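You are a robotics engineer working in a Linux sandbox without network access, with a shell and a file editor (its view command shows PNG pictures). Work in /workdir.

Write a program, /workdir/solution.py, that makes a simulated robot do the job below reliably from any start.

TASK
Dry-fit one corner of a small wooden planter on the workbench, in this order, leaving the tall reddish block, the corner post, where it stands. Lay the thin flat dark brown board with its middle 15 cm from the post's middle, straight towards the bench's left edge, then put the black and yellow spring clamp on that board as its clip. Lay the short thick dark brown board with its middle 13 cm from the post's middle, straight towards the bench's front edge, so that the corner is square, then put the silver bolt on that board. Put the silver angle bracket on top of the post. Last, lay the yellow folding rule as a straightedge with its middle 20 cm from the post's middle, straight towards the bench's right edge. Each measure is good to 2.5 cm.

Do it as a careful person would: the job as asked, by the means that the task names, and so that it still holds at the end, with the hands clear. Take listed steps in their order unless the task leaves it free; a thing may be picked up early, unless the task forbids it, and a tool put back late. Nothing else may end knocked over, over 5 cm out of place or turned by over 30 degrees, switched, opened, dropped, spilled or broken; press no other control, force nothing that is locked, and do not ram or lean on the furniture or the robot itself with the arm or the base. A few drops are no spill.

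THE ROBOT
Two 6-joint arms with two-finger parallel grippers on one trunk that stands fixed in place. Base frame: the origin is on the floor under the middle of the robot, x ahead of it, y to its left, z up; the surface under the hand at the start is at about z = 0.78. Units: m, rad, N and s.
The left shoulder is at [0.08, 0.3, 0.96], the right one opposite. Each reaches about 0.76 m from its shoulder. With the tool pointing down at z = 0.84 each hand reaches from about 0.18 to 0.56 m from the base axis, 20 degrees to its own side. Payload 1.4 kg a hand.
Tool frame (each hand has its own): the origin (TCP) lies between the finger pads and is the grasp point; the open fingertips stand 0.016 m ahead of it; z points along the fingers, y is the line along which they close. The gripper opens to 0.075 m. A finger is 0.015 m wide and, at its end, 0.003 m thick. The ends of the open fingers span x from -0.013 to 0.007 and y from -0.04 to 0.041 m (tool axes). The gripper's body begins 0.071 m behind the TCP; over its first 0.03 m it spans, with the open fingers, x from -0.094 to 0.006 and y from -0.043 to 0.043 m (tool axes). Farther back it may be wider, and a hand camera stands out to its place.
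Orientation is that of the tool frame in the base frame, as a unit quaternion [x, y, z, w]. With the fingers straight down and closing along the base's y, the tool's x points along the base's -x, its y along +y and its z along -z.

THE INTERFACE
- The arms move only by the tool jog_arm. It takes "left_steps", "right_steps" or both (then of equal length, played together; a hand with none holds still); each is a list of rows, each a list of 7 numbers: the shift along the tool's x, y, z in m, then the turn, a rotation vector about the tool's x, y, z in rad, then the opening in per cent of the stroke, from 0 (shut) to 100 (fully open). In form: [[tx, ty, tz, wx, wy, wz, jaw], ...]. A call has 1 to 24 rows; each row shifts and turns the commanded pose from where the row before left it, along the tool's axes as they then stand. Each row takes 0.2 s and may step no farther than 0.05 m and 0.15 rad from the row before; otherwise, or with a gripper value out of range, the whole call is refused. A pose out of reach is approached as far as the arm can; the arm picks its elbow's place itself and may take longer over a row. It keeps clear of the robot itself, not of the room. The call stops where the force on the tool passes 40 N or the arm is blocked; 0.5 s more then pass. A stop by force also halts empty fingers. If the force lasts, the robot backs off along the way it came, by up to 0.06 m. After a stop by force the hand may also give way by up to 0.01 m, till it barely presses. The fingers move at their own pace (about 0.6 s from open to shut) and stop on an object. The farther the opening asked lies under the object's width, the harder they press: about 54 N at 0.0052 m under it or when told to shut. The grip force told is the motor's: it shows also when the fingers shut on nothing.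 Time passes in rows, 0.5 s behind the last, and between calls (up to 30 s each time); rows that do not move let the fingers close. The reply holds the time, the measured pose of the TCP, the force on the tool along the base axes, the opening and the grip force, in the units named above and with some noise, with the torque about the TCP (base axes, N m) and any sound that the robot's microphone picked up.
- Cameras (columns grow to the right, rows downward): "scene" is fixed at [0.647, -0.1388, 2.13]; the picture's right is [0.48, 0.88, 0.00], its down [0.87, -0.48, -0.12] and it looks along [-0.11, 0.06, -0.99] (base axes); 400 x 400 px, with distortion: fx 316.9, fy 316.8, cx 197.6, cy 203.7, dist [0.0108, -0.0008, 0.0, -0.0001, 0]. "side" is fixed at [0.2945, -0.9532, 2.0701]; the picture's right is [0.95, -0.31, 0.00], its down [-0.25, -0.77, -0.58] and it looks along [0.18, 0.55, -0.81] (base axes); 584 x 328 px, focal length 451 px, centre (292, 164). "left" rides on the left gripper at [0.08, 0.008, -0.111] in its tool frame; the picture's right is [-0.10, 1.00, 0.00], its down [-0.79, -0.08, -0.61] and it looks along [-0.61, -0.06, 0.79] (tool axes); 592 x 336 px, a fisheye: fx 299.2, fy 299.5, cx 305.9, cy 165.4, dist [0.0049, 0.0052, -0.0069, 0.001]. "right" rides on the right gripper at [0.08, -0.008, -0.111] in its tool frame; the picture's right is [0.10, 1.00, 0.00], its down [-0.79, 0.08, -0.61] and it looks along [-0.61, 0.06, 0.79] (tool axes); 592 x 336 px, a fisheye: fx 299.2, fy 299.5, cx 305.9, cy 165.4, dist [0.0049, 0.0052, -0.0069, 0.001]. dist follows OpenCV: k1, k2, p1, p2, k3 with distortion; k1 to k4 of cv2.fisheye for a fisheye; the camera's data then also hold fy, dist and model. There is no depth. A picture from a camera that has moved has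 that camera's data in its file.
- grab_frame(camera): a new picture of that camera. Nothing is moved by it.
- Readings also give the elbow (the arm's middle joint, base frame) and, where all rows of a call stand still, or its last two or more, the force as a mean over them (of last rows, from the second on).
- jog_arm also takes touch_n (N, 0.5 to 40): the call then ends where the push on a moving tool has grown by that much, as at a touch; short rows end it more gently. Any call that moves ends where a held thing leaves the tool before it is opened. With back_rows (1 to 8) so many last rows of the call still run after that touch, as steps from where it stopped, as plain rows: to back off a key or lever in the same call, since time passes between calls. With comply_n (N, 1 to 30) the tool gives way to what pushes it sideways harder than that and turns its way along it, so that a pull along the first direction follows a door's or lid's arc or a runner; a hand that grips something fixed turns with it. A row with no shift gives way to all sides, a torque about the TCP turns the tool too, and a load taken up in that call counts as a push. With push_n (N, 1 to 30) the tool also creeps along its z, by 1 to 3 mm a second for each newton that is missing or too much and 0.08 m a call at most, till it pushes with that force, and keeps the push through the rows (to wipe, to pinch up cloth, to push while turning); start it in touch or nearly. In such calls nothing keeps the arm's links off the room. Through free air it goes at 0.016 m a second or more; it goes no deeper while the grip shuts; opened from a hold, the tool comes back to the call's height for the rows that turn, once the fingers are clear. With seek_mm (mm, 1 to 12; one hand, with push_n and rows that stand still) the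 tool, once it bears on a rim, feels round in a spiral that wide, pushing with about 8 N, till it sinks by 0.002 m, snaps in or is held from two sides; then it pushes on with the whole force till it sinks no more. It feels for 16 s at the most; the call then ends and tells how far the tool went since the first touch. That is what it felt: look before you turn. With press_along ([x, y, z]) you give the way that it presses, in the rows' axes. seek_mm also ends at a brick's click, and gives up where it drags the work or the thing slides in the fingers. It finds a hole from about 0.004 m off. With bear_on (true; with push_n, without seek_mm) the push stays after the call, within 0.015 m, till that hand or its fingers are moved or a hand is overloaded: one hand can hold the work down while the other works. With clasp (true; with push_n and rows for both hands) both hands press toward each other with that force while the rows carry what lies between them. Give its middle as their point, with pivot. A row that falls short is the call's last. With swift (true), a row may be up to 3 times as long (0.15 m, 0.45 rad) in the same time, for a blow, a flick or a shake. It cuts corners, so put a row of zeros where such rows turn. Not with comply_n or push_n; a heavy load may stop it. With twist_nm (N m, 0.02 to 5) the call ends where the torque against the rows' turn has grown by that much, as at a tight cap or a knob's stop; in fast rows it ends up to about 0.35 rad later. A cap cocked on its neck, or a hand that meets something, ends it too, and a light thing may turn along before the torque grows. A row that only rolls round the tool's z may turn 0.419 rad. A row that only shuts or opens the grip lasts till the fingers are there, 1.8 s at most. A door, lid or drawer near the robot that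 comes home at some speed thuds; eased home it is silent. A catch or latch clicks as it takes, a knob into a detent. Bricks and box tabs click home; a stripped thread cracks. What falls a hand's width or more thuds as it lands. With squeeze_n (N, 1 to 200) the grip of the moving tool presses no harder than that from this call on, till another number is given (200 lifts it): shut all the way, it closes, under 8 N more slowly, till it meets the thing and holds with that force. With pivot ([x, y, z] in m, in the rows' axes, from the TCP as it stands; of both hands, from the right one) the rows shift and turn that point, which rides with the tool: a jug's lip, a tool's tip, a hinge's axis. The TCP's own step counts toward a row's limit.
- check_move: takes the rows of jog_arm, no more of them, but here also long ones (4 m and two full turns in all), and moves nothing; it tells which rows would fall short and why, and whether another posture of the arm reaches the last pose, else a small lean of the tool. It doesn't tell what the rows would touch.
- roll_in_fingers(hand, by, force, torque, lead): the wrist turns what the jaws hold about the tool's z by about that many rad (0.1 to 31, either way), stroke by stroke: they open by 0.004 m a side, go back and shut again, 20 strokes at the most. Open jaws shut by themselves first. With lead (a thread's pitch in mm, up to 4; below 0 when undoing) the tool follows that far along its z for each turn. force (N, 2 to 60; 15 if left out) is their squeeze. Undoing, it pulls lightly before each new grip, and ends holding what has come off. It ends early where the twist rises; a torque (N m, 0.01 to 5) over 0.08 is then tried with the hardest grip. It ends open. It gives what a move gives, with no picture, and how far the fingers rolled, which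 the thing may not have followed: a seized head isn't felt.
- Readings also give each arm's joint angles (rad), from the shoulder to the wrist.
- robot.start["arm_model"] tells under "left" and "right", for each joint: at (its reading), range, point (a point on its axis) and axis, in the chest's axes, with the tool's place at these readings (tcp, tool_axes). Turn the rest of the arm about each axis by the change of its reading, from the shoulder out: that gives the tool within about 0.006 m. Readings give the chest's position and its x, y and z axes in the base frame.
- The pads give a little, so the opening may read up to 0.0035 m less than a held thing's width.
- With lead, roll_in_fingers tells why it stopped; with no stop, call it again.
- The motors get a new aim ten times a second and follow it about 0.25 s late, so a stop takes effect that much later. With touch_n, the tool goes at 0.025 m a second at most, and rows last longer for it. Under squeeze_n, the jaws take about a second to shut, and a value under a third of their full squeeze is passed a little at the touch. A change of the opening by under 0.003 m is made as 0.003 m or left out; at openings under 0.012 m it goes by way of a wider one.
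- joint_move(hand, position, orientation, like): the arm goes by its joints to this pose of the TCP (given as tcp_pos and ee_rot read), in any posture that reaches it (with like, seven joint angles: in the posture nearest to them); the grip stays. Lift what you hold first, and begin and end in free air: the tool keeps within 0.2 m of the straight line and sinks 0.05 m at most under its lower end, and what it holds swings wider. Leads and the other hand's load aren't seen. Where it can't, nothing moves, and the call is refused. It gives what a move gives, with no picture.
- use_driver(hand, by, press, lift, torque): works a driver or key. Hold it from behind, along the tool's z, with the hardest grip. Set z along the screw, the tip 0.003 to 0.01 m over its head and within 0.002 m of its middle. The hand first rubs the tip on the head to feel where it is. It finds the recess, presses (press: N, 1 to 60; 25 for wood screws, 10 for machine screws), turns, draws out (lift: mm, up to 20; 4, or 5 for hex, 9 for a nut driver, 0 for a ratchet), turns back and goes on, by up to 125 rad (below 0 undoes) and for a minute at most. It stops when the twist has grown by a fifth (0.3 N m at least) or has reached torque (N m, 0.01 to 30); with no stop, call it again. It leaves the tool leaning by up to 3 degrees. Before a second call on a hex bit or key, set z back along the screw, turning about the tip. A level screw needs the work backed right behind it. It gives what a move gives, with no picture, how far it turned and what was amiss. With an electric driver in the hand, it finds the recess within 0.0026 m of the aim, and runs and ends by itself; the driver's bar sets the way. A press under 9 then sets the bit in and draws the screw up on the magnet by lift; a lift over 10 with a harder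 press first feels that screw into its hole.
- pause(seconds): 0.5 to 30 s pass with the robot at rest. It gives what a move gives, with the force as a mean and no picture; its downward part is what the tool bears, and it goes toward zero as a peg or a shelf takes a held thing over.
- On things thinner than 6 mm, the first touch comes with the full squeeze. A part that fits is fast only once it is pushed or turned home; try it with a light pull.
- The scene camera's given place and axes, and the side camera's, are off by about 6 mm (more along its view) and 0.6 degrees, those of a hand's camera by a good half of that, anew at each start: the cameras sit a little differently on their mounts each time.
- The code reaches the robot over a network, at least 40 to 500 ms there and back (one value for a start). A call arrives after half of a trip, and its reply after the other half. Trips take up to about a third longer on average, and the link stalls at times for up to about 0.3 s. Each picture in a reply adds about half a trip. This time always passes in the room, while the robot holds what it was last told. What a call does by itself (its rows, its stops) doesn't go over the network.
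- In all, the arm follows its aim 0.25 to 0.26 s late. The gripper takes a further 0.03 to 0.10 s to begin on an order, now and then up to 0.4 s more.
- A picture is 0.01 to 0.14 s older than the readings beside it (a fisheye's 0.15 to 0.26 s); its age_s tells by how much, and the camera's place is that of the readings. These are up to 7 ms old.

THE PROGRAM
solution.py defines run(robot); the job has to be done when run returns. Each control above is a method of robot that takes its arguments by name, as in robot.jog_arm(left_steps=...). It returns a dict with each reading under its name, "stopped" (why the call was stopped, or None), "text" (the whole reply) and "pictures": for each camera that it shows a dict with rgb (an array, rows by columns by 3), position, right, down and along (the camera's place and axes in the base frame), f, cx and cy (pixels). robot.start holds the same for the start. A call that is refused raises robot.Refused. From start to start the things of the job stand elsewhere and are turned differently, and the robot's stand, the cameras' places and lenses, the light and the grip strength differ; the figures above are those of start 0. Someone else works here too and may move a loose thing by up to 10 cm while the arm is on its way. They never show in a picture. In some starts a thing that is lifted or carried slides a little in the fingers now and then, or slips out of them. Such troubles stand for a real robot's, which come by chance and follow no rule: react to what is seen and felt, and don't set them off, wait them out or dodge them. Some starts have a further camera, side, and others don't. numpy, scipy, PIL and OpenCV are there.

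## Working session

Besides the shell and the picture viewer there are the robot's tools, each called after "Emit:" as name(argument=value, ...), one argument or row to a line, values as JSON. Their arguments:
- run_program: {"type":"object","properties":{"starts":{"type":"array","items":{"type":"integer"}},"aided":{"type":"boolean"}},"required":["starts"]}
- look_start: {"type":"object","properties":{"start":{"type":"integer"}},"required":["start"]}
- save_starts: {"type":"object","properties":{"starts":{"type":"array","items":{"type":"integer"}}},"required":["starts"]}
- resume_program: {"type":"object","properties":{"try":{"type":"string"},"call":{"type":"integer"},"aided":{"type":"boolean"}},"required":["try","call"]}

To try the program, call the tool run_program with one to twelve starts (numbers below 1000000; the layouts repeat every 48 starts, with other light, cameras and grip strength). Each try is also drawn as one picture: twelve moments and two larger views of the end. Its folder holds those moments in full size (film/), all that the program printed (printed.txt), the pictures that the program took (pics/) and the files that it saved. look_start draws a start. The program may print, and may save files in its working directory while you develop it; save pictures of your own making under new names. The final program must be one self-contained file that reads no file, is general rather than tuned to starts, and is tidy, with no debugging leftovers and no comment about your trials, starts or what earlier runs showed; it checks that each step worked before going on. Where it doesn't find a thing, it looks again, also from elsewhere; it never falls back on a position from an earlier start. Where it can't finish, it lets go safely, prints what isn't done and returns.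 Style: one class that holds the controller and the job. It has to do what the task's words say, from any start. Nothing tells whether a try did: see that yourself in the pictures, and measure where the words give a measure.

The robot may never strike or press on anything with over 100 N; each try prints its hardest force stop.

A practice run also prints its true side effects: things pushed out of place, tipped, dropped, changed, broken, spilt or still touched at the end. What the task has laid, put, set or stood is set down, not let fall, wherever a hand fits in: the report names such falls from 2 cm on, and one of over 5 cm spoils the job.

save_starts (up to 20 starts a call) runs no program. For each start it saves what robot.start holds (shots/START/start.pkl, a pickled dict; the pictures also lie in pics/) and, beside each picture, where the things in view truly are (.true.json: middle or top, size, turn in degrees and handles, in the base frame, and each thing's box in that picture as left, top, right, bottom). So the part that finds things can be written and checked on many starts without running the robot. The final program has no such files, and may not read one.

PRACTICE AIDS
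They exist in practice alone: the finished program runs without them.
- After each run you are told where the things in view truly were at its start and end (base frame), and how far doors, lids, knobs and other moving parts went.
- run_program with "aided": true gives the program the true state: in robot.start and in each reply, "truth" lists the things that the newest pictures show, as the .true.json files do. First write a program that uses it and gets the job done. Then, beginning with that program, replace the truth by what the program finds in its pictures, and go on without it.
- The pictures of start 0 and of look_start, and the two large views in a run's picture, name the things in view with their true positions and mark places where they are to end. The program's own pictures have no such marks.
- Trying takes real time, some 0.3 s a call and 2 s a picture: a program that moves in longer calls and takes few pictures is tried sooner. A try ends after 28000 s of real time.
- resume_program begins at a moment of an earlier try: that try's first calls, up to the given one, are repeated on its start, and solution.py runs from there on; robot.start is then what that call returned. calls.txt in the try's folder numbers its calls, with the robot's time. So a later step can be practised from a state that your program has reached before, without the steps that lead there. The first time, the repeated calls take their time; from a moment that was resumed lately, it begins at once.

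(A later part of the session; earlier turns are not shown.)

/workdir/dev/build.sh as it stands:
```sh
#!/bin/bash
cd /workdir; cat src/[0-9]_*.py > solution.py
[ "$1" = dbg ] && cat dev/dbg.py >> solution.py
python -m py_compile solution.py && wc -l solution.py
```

View /workdir/runs/025_start38/film.png

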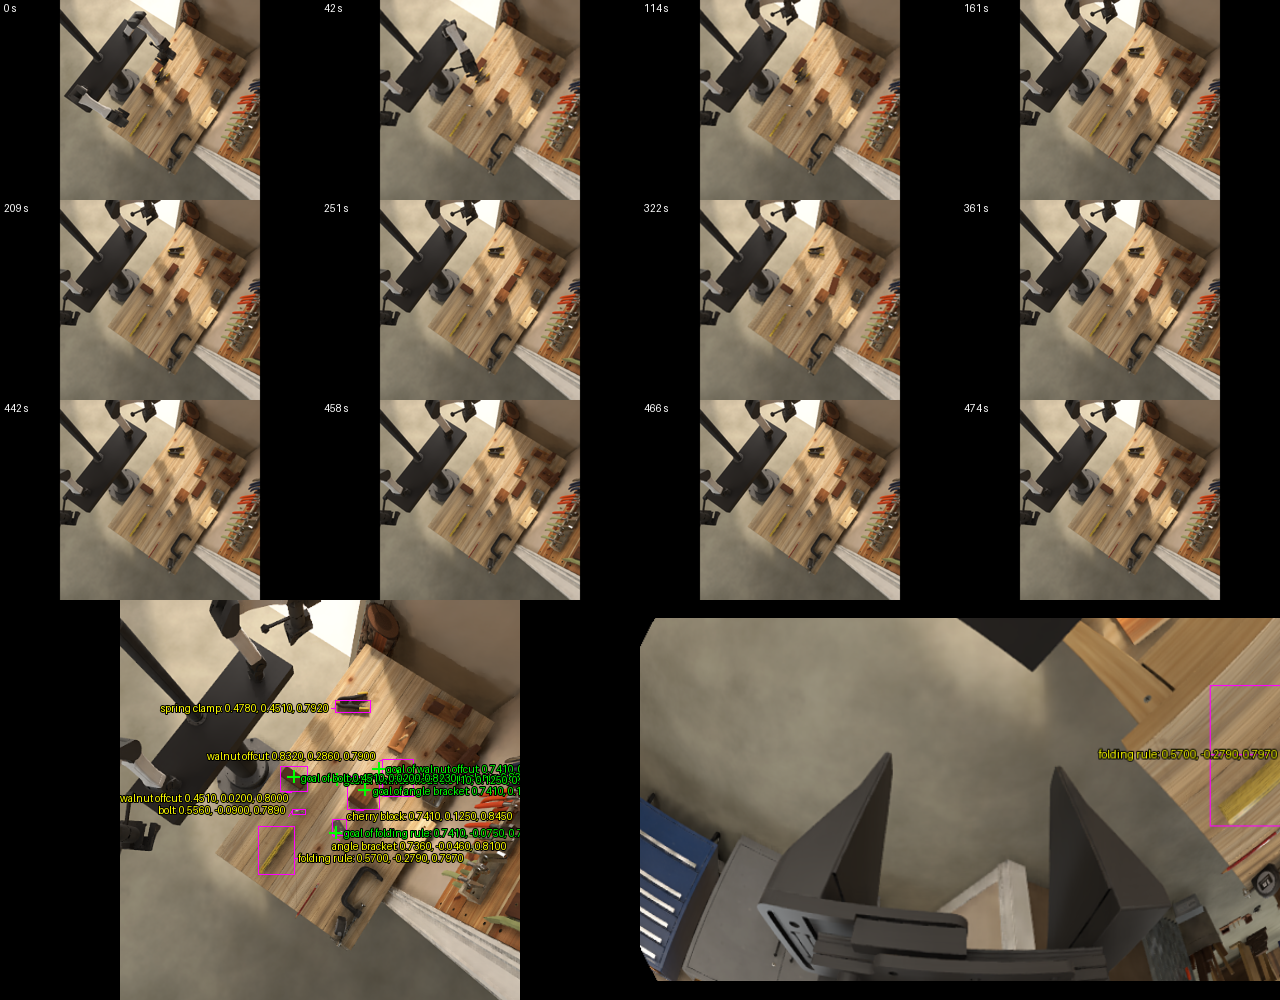

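```bash
cd /workdir; dev/build.sh dbg; python - <<'EOF'
import cv2,numpy as np
ims=[]
for n in (43,71,98,119,136,151,169):
    im=cv2.imread(f'/workdir/runs/025_start38/pics/{n:03d}_scene.png')
    if im is None: continue
    im=cv2.resize(im[90:240,170:320],None,fx=2.6,fy=2.6,interpolation=cv2.INTER_CUBIC); cv2.putText(im,str(n),(4,16),0,.6,(0,255,255),1); ims.append(im)
ims+= [0*ims[0]]*(8-len(ims))
cv2.imwrite('/workdir/view/m.png',np.vstack([np.hstack(ims[:4]),np.hstack(ims[4:])]))
EOF
```

```text
1826 solution.py
```

View /workdir/view/m.png

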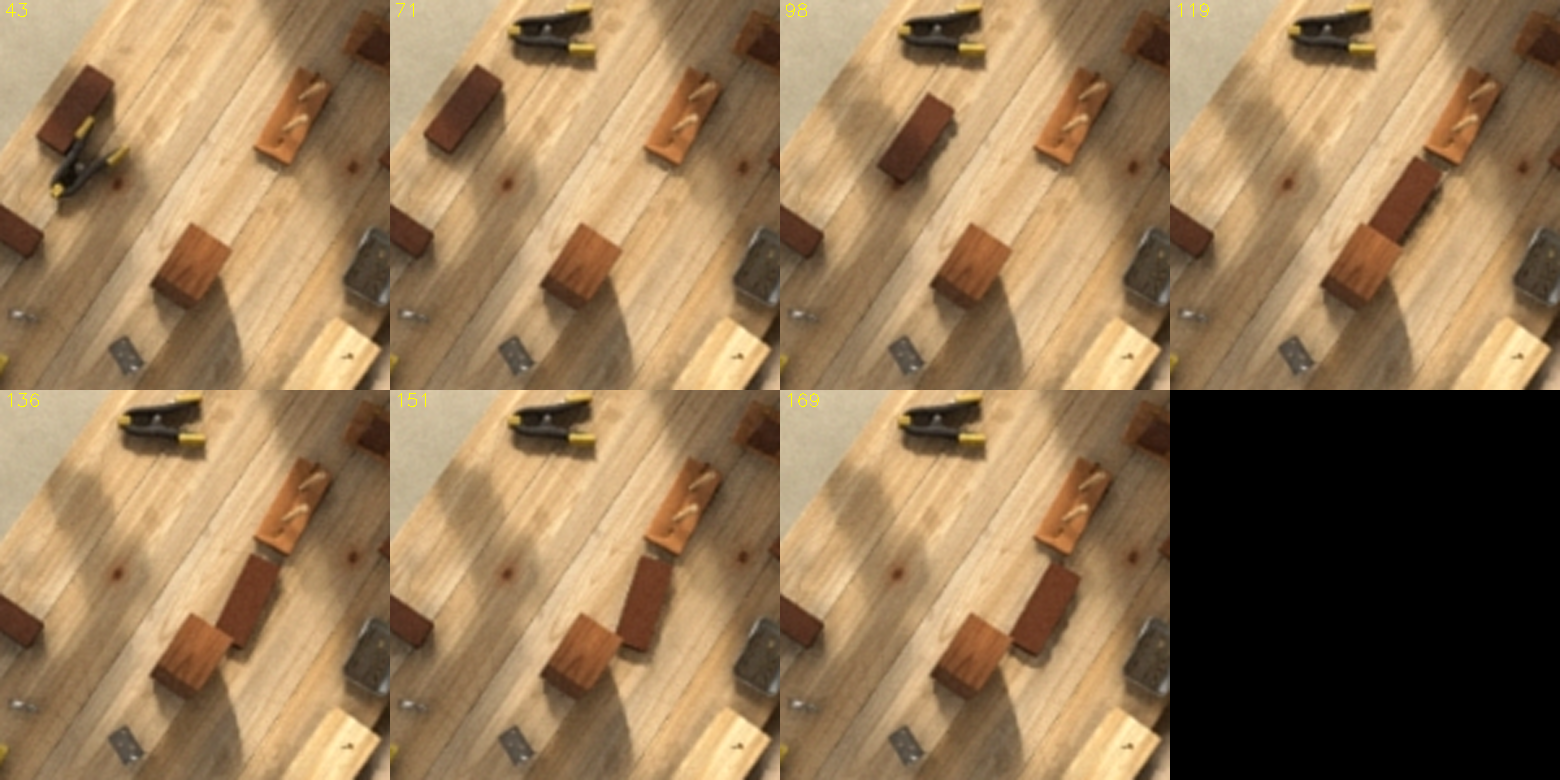

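Emit:
run_program(
  starts=[38],
  aided=true,
)

```text
start 38: the program ran to its end; ended at 454 s after 174 calls; force stops 0; side effects: none; picture: runs/026_start38/film.png
truly, at the start (base frame, m): walnut offcut middle [0.421, 0.263, 0.79], turned -90.0 degrees; workbench top top [0.71, 0.16, 0.78], turned -90.0 degrees; spring clamp middle [0.51, 0.183, 0.792], turned -97.0 degrees; walnut offcut middle [0.451, 0.02, 0.8], turned 0.0 degrees; bolt middle [0.556, -0.09, 0.789], turned 22.0 degrees; angle bracket middle [0.736, -0.046, 0.81], turned 156.0 degrees; cherry block middle [0.741, 0.125, 0.845], turned -90.0 degrees; folding rule middle [0.57, -0.279, 0.797], turned -90.0 degrees; left bench drawer middle [0.575, 0.422, 0.645], slid to 0.0 (shut 0.0, open 0.36); right bench drawer middle [0.575, -0.103, 0.645], slid to 0.0 (shut 0.0, open 0.36); wood screw middle [0.75, 0.402, 0.809], turned -48.0 degrees; peg holder middle [0.744, 0.47, 0.826], turned -85.0 degrees; pencil middle [0.801, -0.38, 0.784], turned -90.0 degrees; wood screw middle [0.738, 0.538, 0.809], turned -85.0 degrees
truly, at the end (base frame, m): walnut offcut middle [0.839, 0.279, 0.79], turned -98.0 degrees; workbench top top [0.71, 0.16, 0.78], turned -90.0 degrees; spring clamp middle [0.48, 0.449, 0.792], turned -143.0 degrees; walnut offcut middle [0.451, 0.02, 0.8], turned 0.0 degrees; bolt middle [0.556, -0.09, 0.789], turned 22.0 degrees; angle bracket middle [0.736, -0.046, 0.81], turned 156.0 degrees; cherry block middle [0.741, 0.125, 0.845], turned -90.0 degrees; folding rule middle [0.57, -0.279, 0.797], turned -90.0 degrees
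truly, parts that move: left bench drawer slides from 0 (shut) to 360 (open) mm: 0 at the start, 0 to 0 on the way, 0 at the end; right bench drawer slides from 0 (shut) to 360 (open) mm: 0 at the start, 0 to 0 on the way, 0 at the end
The thin board is nudged at call 94
The thin board is nudged at call 109
The thin board is nudged at call 125
The thin board is nudged at call 144
Setback: no way was found to move the thin board
Setback: no way was found to move the thin board
Setback: no way was found to move the thin board
Setback: no way was found to move the thin board
Setback: no way was found to move the thin board
Not done: thin board, clamp, thick board, bolt, bracket, rule.
RESULT post 0 | thin  98,4,-8d,h20 clamp -359,170,z2 thick -160,-105,0d,h40 bolt 105,-110,z-11 brack -5,-171,z-35 rule -171,-204,0d,h34
```

```bash
cd /workdir; grep -v " glide \|track\|rival" runs/026_start38/log.txt | cut -c1-190 | head -75
```

```text
[3 9s]    adopt thin board 0.68/1.00 (0.423 0.264 90)
[3 9s]    adopt post 0.69/1.00 (0.741 0.126 91)
[3 9s]    adopt thick board 0.70/1.00 (-2 -0 -0d)
[3 9s]    adopt rule 0.71/1.00 (-3 1 -0d)
[3 9s]    adopt clamp 0.39/1.00 (-3 -1 -0d)
[3 9s]    adopt bracket 0.42/1.00 (0 -3 -0d)
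[3 9s]    adopt bolt 0.24/1.00 (-68 30 -105d)
[3 9s] survey thin *(2 -0 0d) post*(-0 1 1d) thick*(-2 -0 -0d) rule*(-3 1 -0d) clamp(-3 -1 -0d) brack(0 -3 -0d) bolt(-68 30 -105d)
[6 26s]    look left reg [-1.5  0.5  3.8] h307
[9 32s]    look left reg [ 3.2  3.  -0.5] h298
[13 41s]    look left reg [-0.5 -6.4 -3.9] h301
[16 47s]    look left reg [-0.5  1.6 -1. ] h270
[20 57s]    look right reg [2.8 4.7 0.7] h299
[23 63s]    look right reg [ 3.2 -1.  -1.9] h296
[27 72s]    look right reg [ 0.6  1.8 -3.5] h301
[30 78s]    look right reg [-1.8  0.4 -0.2] h271
[30 78s]    adopt post 0.51/1.00 (0 1 -0d)
[30 78s]    adopt clamp 0.40/1.00 (-1 -1 0d)
[30 78s]    adopt bracket 0.56/1.00 (-2 -1 1d)
[30 78s]    adopt bolt 0.52/1.00 (-3 0 1d)
[30 78s] sweep  thin *(1 -1 0d) post*(0 1 -0d) thick*(-2 -0 -0d) rule*(-4 0 -0d) clamp*(-1 -1 0d) brack*(-2 -1 1d) bolt*(-3 0 1d) S [-7. -2. -5.  6.]
[33 112s] survey thin *(3 -3 0d) post*(5 4 0d) thick*(0 -1 -0d) rule*(-1 2 0d) clamp*(0 -3 1d) brack*(-1 -0 1d) bolt*(-1 1 1d)
[33 112s] PICK clamp left w16 open50 tilt18 slant0 cost6.5 at [0.533 0.227 0.799] entry [0.    0.    0.043]
[36 120s]    look left reg [ 0.9 -0.5 -1.1] h143
[36 120s]    fit clamp 0.51/0.46 was (0 -3 1d) now (-0 -4 1d)
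[36 120s]    reconciled (0 -3 1d) tool [0. 0. 0.]
[38 125s]       feel  [ 0.4  1.  -2.2] F [ 1. -0.  1.] w50.0
[39 126s]       fingers 0 -> 14.0 N 57.9 F [ 6. -2.  3.]
[40 128s] PUT clamp [0.47 0.48 0.78] yaw-150 exit [0.    0.    0.043]
[43 134s]    look left reg [ 0.7 -3.3 -1. ] h128
[46 141s]       feel  [-0.5 -0.4  1.4] F [ 2. -0.  5.] w14.0
[48 144s]       fingers 50 -> 50.0 N 0.2 F [ 0. -0.  1.]
[52 150s]    look left reg [ 1.9 -3.5 -1. ] h191
[52 150s]    inspect clamp 1 0.50/0.89 (-1 -5 -0d)
[52 150s]    adopt clamp 0.50/0.89 (-1 -5 -0d)
[55 156s] survey thin *(5 -3 0d) post*(5 4 0d) thick*(0 -1 -0d) rule*(-1 2 0d) clamp*(-1 -5 -0d) brack*(-1 -0 1d) bolt*(-1 1 1d)
[55 156s] PICK thin board left w60 open75 tilt6 slant0 cost8.4 at [0.429 0.266 0.799] entry [0.    0.    0.035]
[59 171s]    look left reg [0.8 3.  1.6] h158
[59 171s]    fit thin board 0.44/0.74 was (5 -3 0d) now (0 -2 -1d)
[59 171s]    reconciled (2 -3 -1d) tool [ 0.2 -0.1 -0.2]
[61 176s]       feel  [-0.5  0.7  0.2] F [-2.  1.  3.] w74.9
[62 177s]       fingers 0 -> 59.4 N 57.7 F [-2.  0.  3.]
[63 179s] PUT thin board [0.546 0.279 0.78 ] yaw90 exit [0.    0.    0.035]
[66 184s]    look left reg [ 2.1 -2.2 -0.9] h154
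[69 190s]       feel  [-1.7  1.3  0.3] F [-0.  0.  1.] w59.4
[71 193s]       fingers 75 -> 74.5 N 0.1 F [-0. -0. -0.]
[76 202s]    adopt thin board 0.67/1.00 (1 -4 -1d)
[76 202s] survey thin *(1 -4 -1d) post*(5 4 0d) thick*(0 -1 -0d) rule*(-1 2 0d) clamp*(-1 -5 -0d) brack*(-1 -0 1d) bolt*(-1 1 1d)
[79 210s]    look left UNREGISTERED [0. 0. 0.] h103
[81 216s]       feel  [-1.   0.1 -2.4] F [-1. -0.  4.] w74.5
[82 218s]       feel  [-3.1  0.5 -1.5] F [-5. -0.  0.] w74.5
[83 220s]       feel  [-0.2 -0.2 -0.6] F [-5. -1.  1.] w74.5
[84 222s]       feel  [-2.4  0.2 -2.4] F [-6. -1.  1.] w74.5
[85 225s]       feel  [-3.3  1.1 -0.8] F [-9.  0.  2.] w74.5
[86 227s]       feel  [1.1 0.4 0.8] F [-6.  1.  1.] w74.5
[87 229s]       feel  [-1.5  1.2 -0.7] F [-7. -0.  0.] w74.5
[88 232s]       feel  [-1.9  0.3 -1.7] F [-8. -1.  1.] w74.5
[89 236s]       feel  [1.1 0.  0.6] F [-12.   0.   1.] w74.5
[91 240s] PUSHED thin board
[94 244s]    adopt thin board 0.59/0.98 (3 20 2d)
[94 244s] survey thin *(3 20 2d) post*(5 4 0d) thick*(0 -1 -0d) rule*(-1 2 0d) clamp*(-1 -5 -0d) brack*(-1 -0 1d) bolt*(-1 1 1d)
[94 244s] NUDGE thin board left from [0.75  0.304] to [0.766 0.298] turn23 travel [ 0.06  -0.025  0.   ] z [ 0.84  0.   -0.54] x [-0.27 -0.87 -0.42] cost66
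The thin board is nudged at call 94
[97 258s]    look left reg [-1.1  1.8 -2.5] h103
[99 263s]       feel  [-1.7  0.1 -3.6] F [-2.  1.  1.] w12.6
[100 264s]       feel  [-2.5 -0.9 -3.4] F [ 1. -1. -2.] w12.6
[101 265s]       feel  [1.2 0.2 2. ] F [-1.  0. -2.] w12.6
[102 267s]       feel  [ 1.7 -1.3  3.1] F [-10.  -0.   3.] w12.6
[103 270s]       feel  [-0.1 -0.6  1.4] F [-10.   0.   2.] w12.6
[104 272s]       feel  [-0.2 -1.2  1.5] F [-7.  1.  1.] w12.6
[109 281s]    adopt thin board 0.67/0.87 (0 -1 1d)
[109 281s] survey thin *(0 -1 1d) post*(5 4 0d) thick*(0 -1 -0d) rule*(-1 2 0d) clamp*(-1 -5 -0d) brack*(-1 -0 1d) bolt*(-1 1 1d)
[109 281s] NUDGE thin board left from [0.773 0.282] to [0.813 0.284] turn3 travel [0.065 0.    0.   ] z [ 0.81 -0.22 -0.54] x [-0.04  0.91 -0.42] cost70
The thin board is nudged at call 109
[112 295s]    look left reg [-0.1  2.5  1.7] h119
```

```bash
cd /workdir; cat dev/m1.py dev/replay.py; cat dev/e1.py | head -40
```

```text
from replay import *
import resource,time
for n in (3,29,31):
    pass
t0=time.time(); ns,job,calls=replay(sys.argv[1],int(sys.argv[2]),*sys.argv[3:]); print(resource.getrusage(0).ru_maxrss/1e3,'MB',time.time()-t0)
# from replay import replay; ns, job = replay('010_start16', 95): runs that try's own program on its logged replies, till it asks for call n+1
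import pickle, sys, io, os, contextlib
class Stop(BaseException): pass
def replay(run, n, source=None, quiet=True):
    st, calls = pickle.load(open(f'/workdir/runs/{run}/log.pkl', 'rb'))
    src = open(source or f'/workdir/runs/{run}/solution.py').read().replace("open('log.txt', 'w')", "open('/tmp/replay_log.txt', 'w')")
    ns = {}; exec(compile(src, 'prog', 'exec'), ns)
    class R:
        Refused = RuntimeError; start = st; i = 0
        def __getattr__(s, name):
            def call(**k):
                if R.i >= n: raise Stop
                c = calls[R.i]; R.i += 1
                assert c[0] == name, (R.i, c[0], name)
                return c[2]
            return call
    job = ns['_Debug'](ns['_Log'](R()))
    try:
        job.run()
    except Stop: pass
    ns['_out'].flush()
    return ns, job, calls
# measure the planks in logged scene pictures: e1.py run call...
from rp import *
st,calls=pickle.load(open(f'/workdir/runs/{sys.argv[1]}/log.pkl','rb')); job=PlanterCorner(Fake(st)); rng=np.random.default_rng(0)
for c in map(int,sys.argv[2:]):
    r=calls[c-1][2]; T=true_things(r['truth']); v=job.make_view(r['pictures']['scene'],job.overhead); v.rgb=(v.rgb+calls[c-2][2]['pictures']['scene']['rgb'])/2
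    job.find_bench(v); job.add_colours(v)
    for n,th in job.things.items(): th.pose=true_pose(n,T[n]); th.shape=th.shapes[0]
    f=job.fit(job.things['post'],job.things['post'].shape,job.things['post'].pose,[v],.03); d=(f.pose-job.things['post'].pose)[:3,3]
    for th in job.things.values(): th.pose=shifted(th.pose,d)
    line=''
    for n in ('thin board','thick board','rule'):
        th=job.things[n]; p=th.pose
        for k in range(2):
            th.pose=shifted(p,[*rng.uniform(-.012,.012,2),0]); f=job.search(th,[v]); line+='| %s %s %.2f '%(n[:5],lerr(f.pose,p,np.pi),f.score)
        th.pose=p
    print(c,line)
```

```bash
cd /workdir; ls; ls src dev; wc -l src/*
```

```text
__pycache__
bak1
dev
pics
runs
shots
solution.py
solution_v1.py
src
start0
view
dev:
b0.py
b1.py
b2.py
b3.py
b4.py
b5.py
b6.py
b7.py
b8.py
b9.py
build.sh
cam.py
col1.py
collect.py
dbg.py
e1.py
ed.py
explore1.py
explore2.py
explore3.py
fall.py
fing.py
fit1.py
force.py
fp.py
fp2.py
h1.py
h2.py
jl.py
kin.py
kin0.py
lag.py
logger.py
m1.py
m2.py
montage.py
or1.py
ov1.py
ov2.py
ov3.py
ov4.py
p1.py
p10.py
p11.py
p12.py
p13.py
p14.py
p15.py
p2.py
p3.py
p4.py
p5.py
p6.py
p7.py
p8.py
p9.py
park.py
r1.py
r3.txt
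r7.txt
reg.py
reg_7.pkl
replay.py
rp.py
s1.py
s2.py
s3.py
s4.py
s5.py
sc.py
slides.py
t2.py
t3.py
truth.py
v1.py
v10.py
v11.py
v12.py
v2.py
v3.py
v4.py
v5.py
v6.py
v7.py
v8.py
v9.py

src:
1_head.py
2_shapes.py
3_arm.py
4_cam.py
5_find.py
6_path.py
7_plan.py
8_job.py
  136 src/1_head.py
  249 src/2_shapes.py
  168 src/3_arm.py
  241 src/4_cam.py
  211 src/5_find.py
  112 src/6_path.py
  250 src/7_plan.py
  343 src/8_job.py
 1710 total
```

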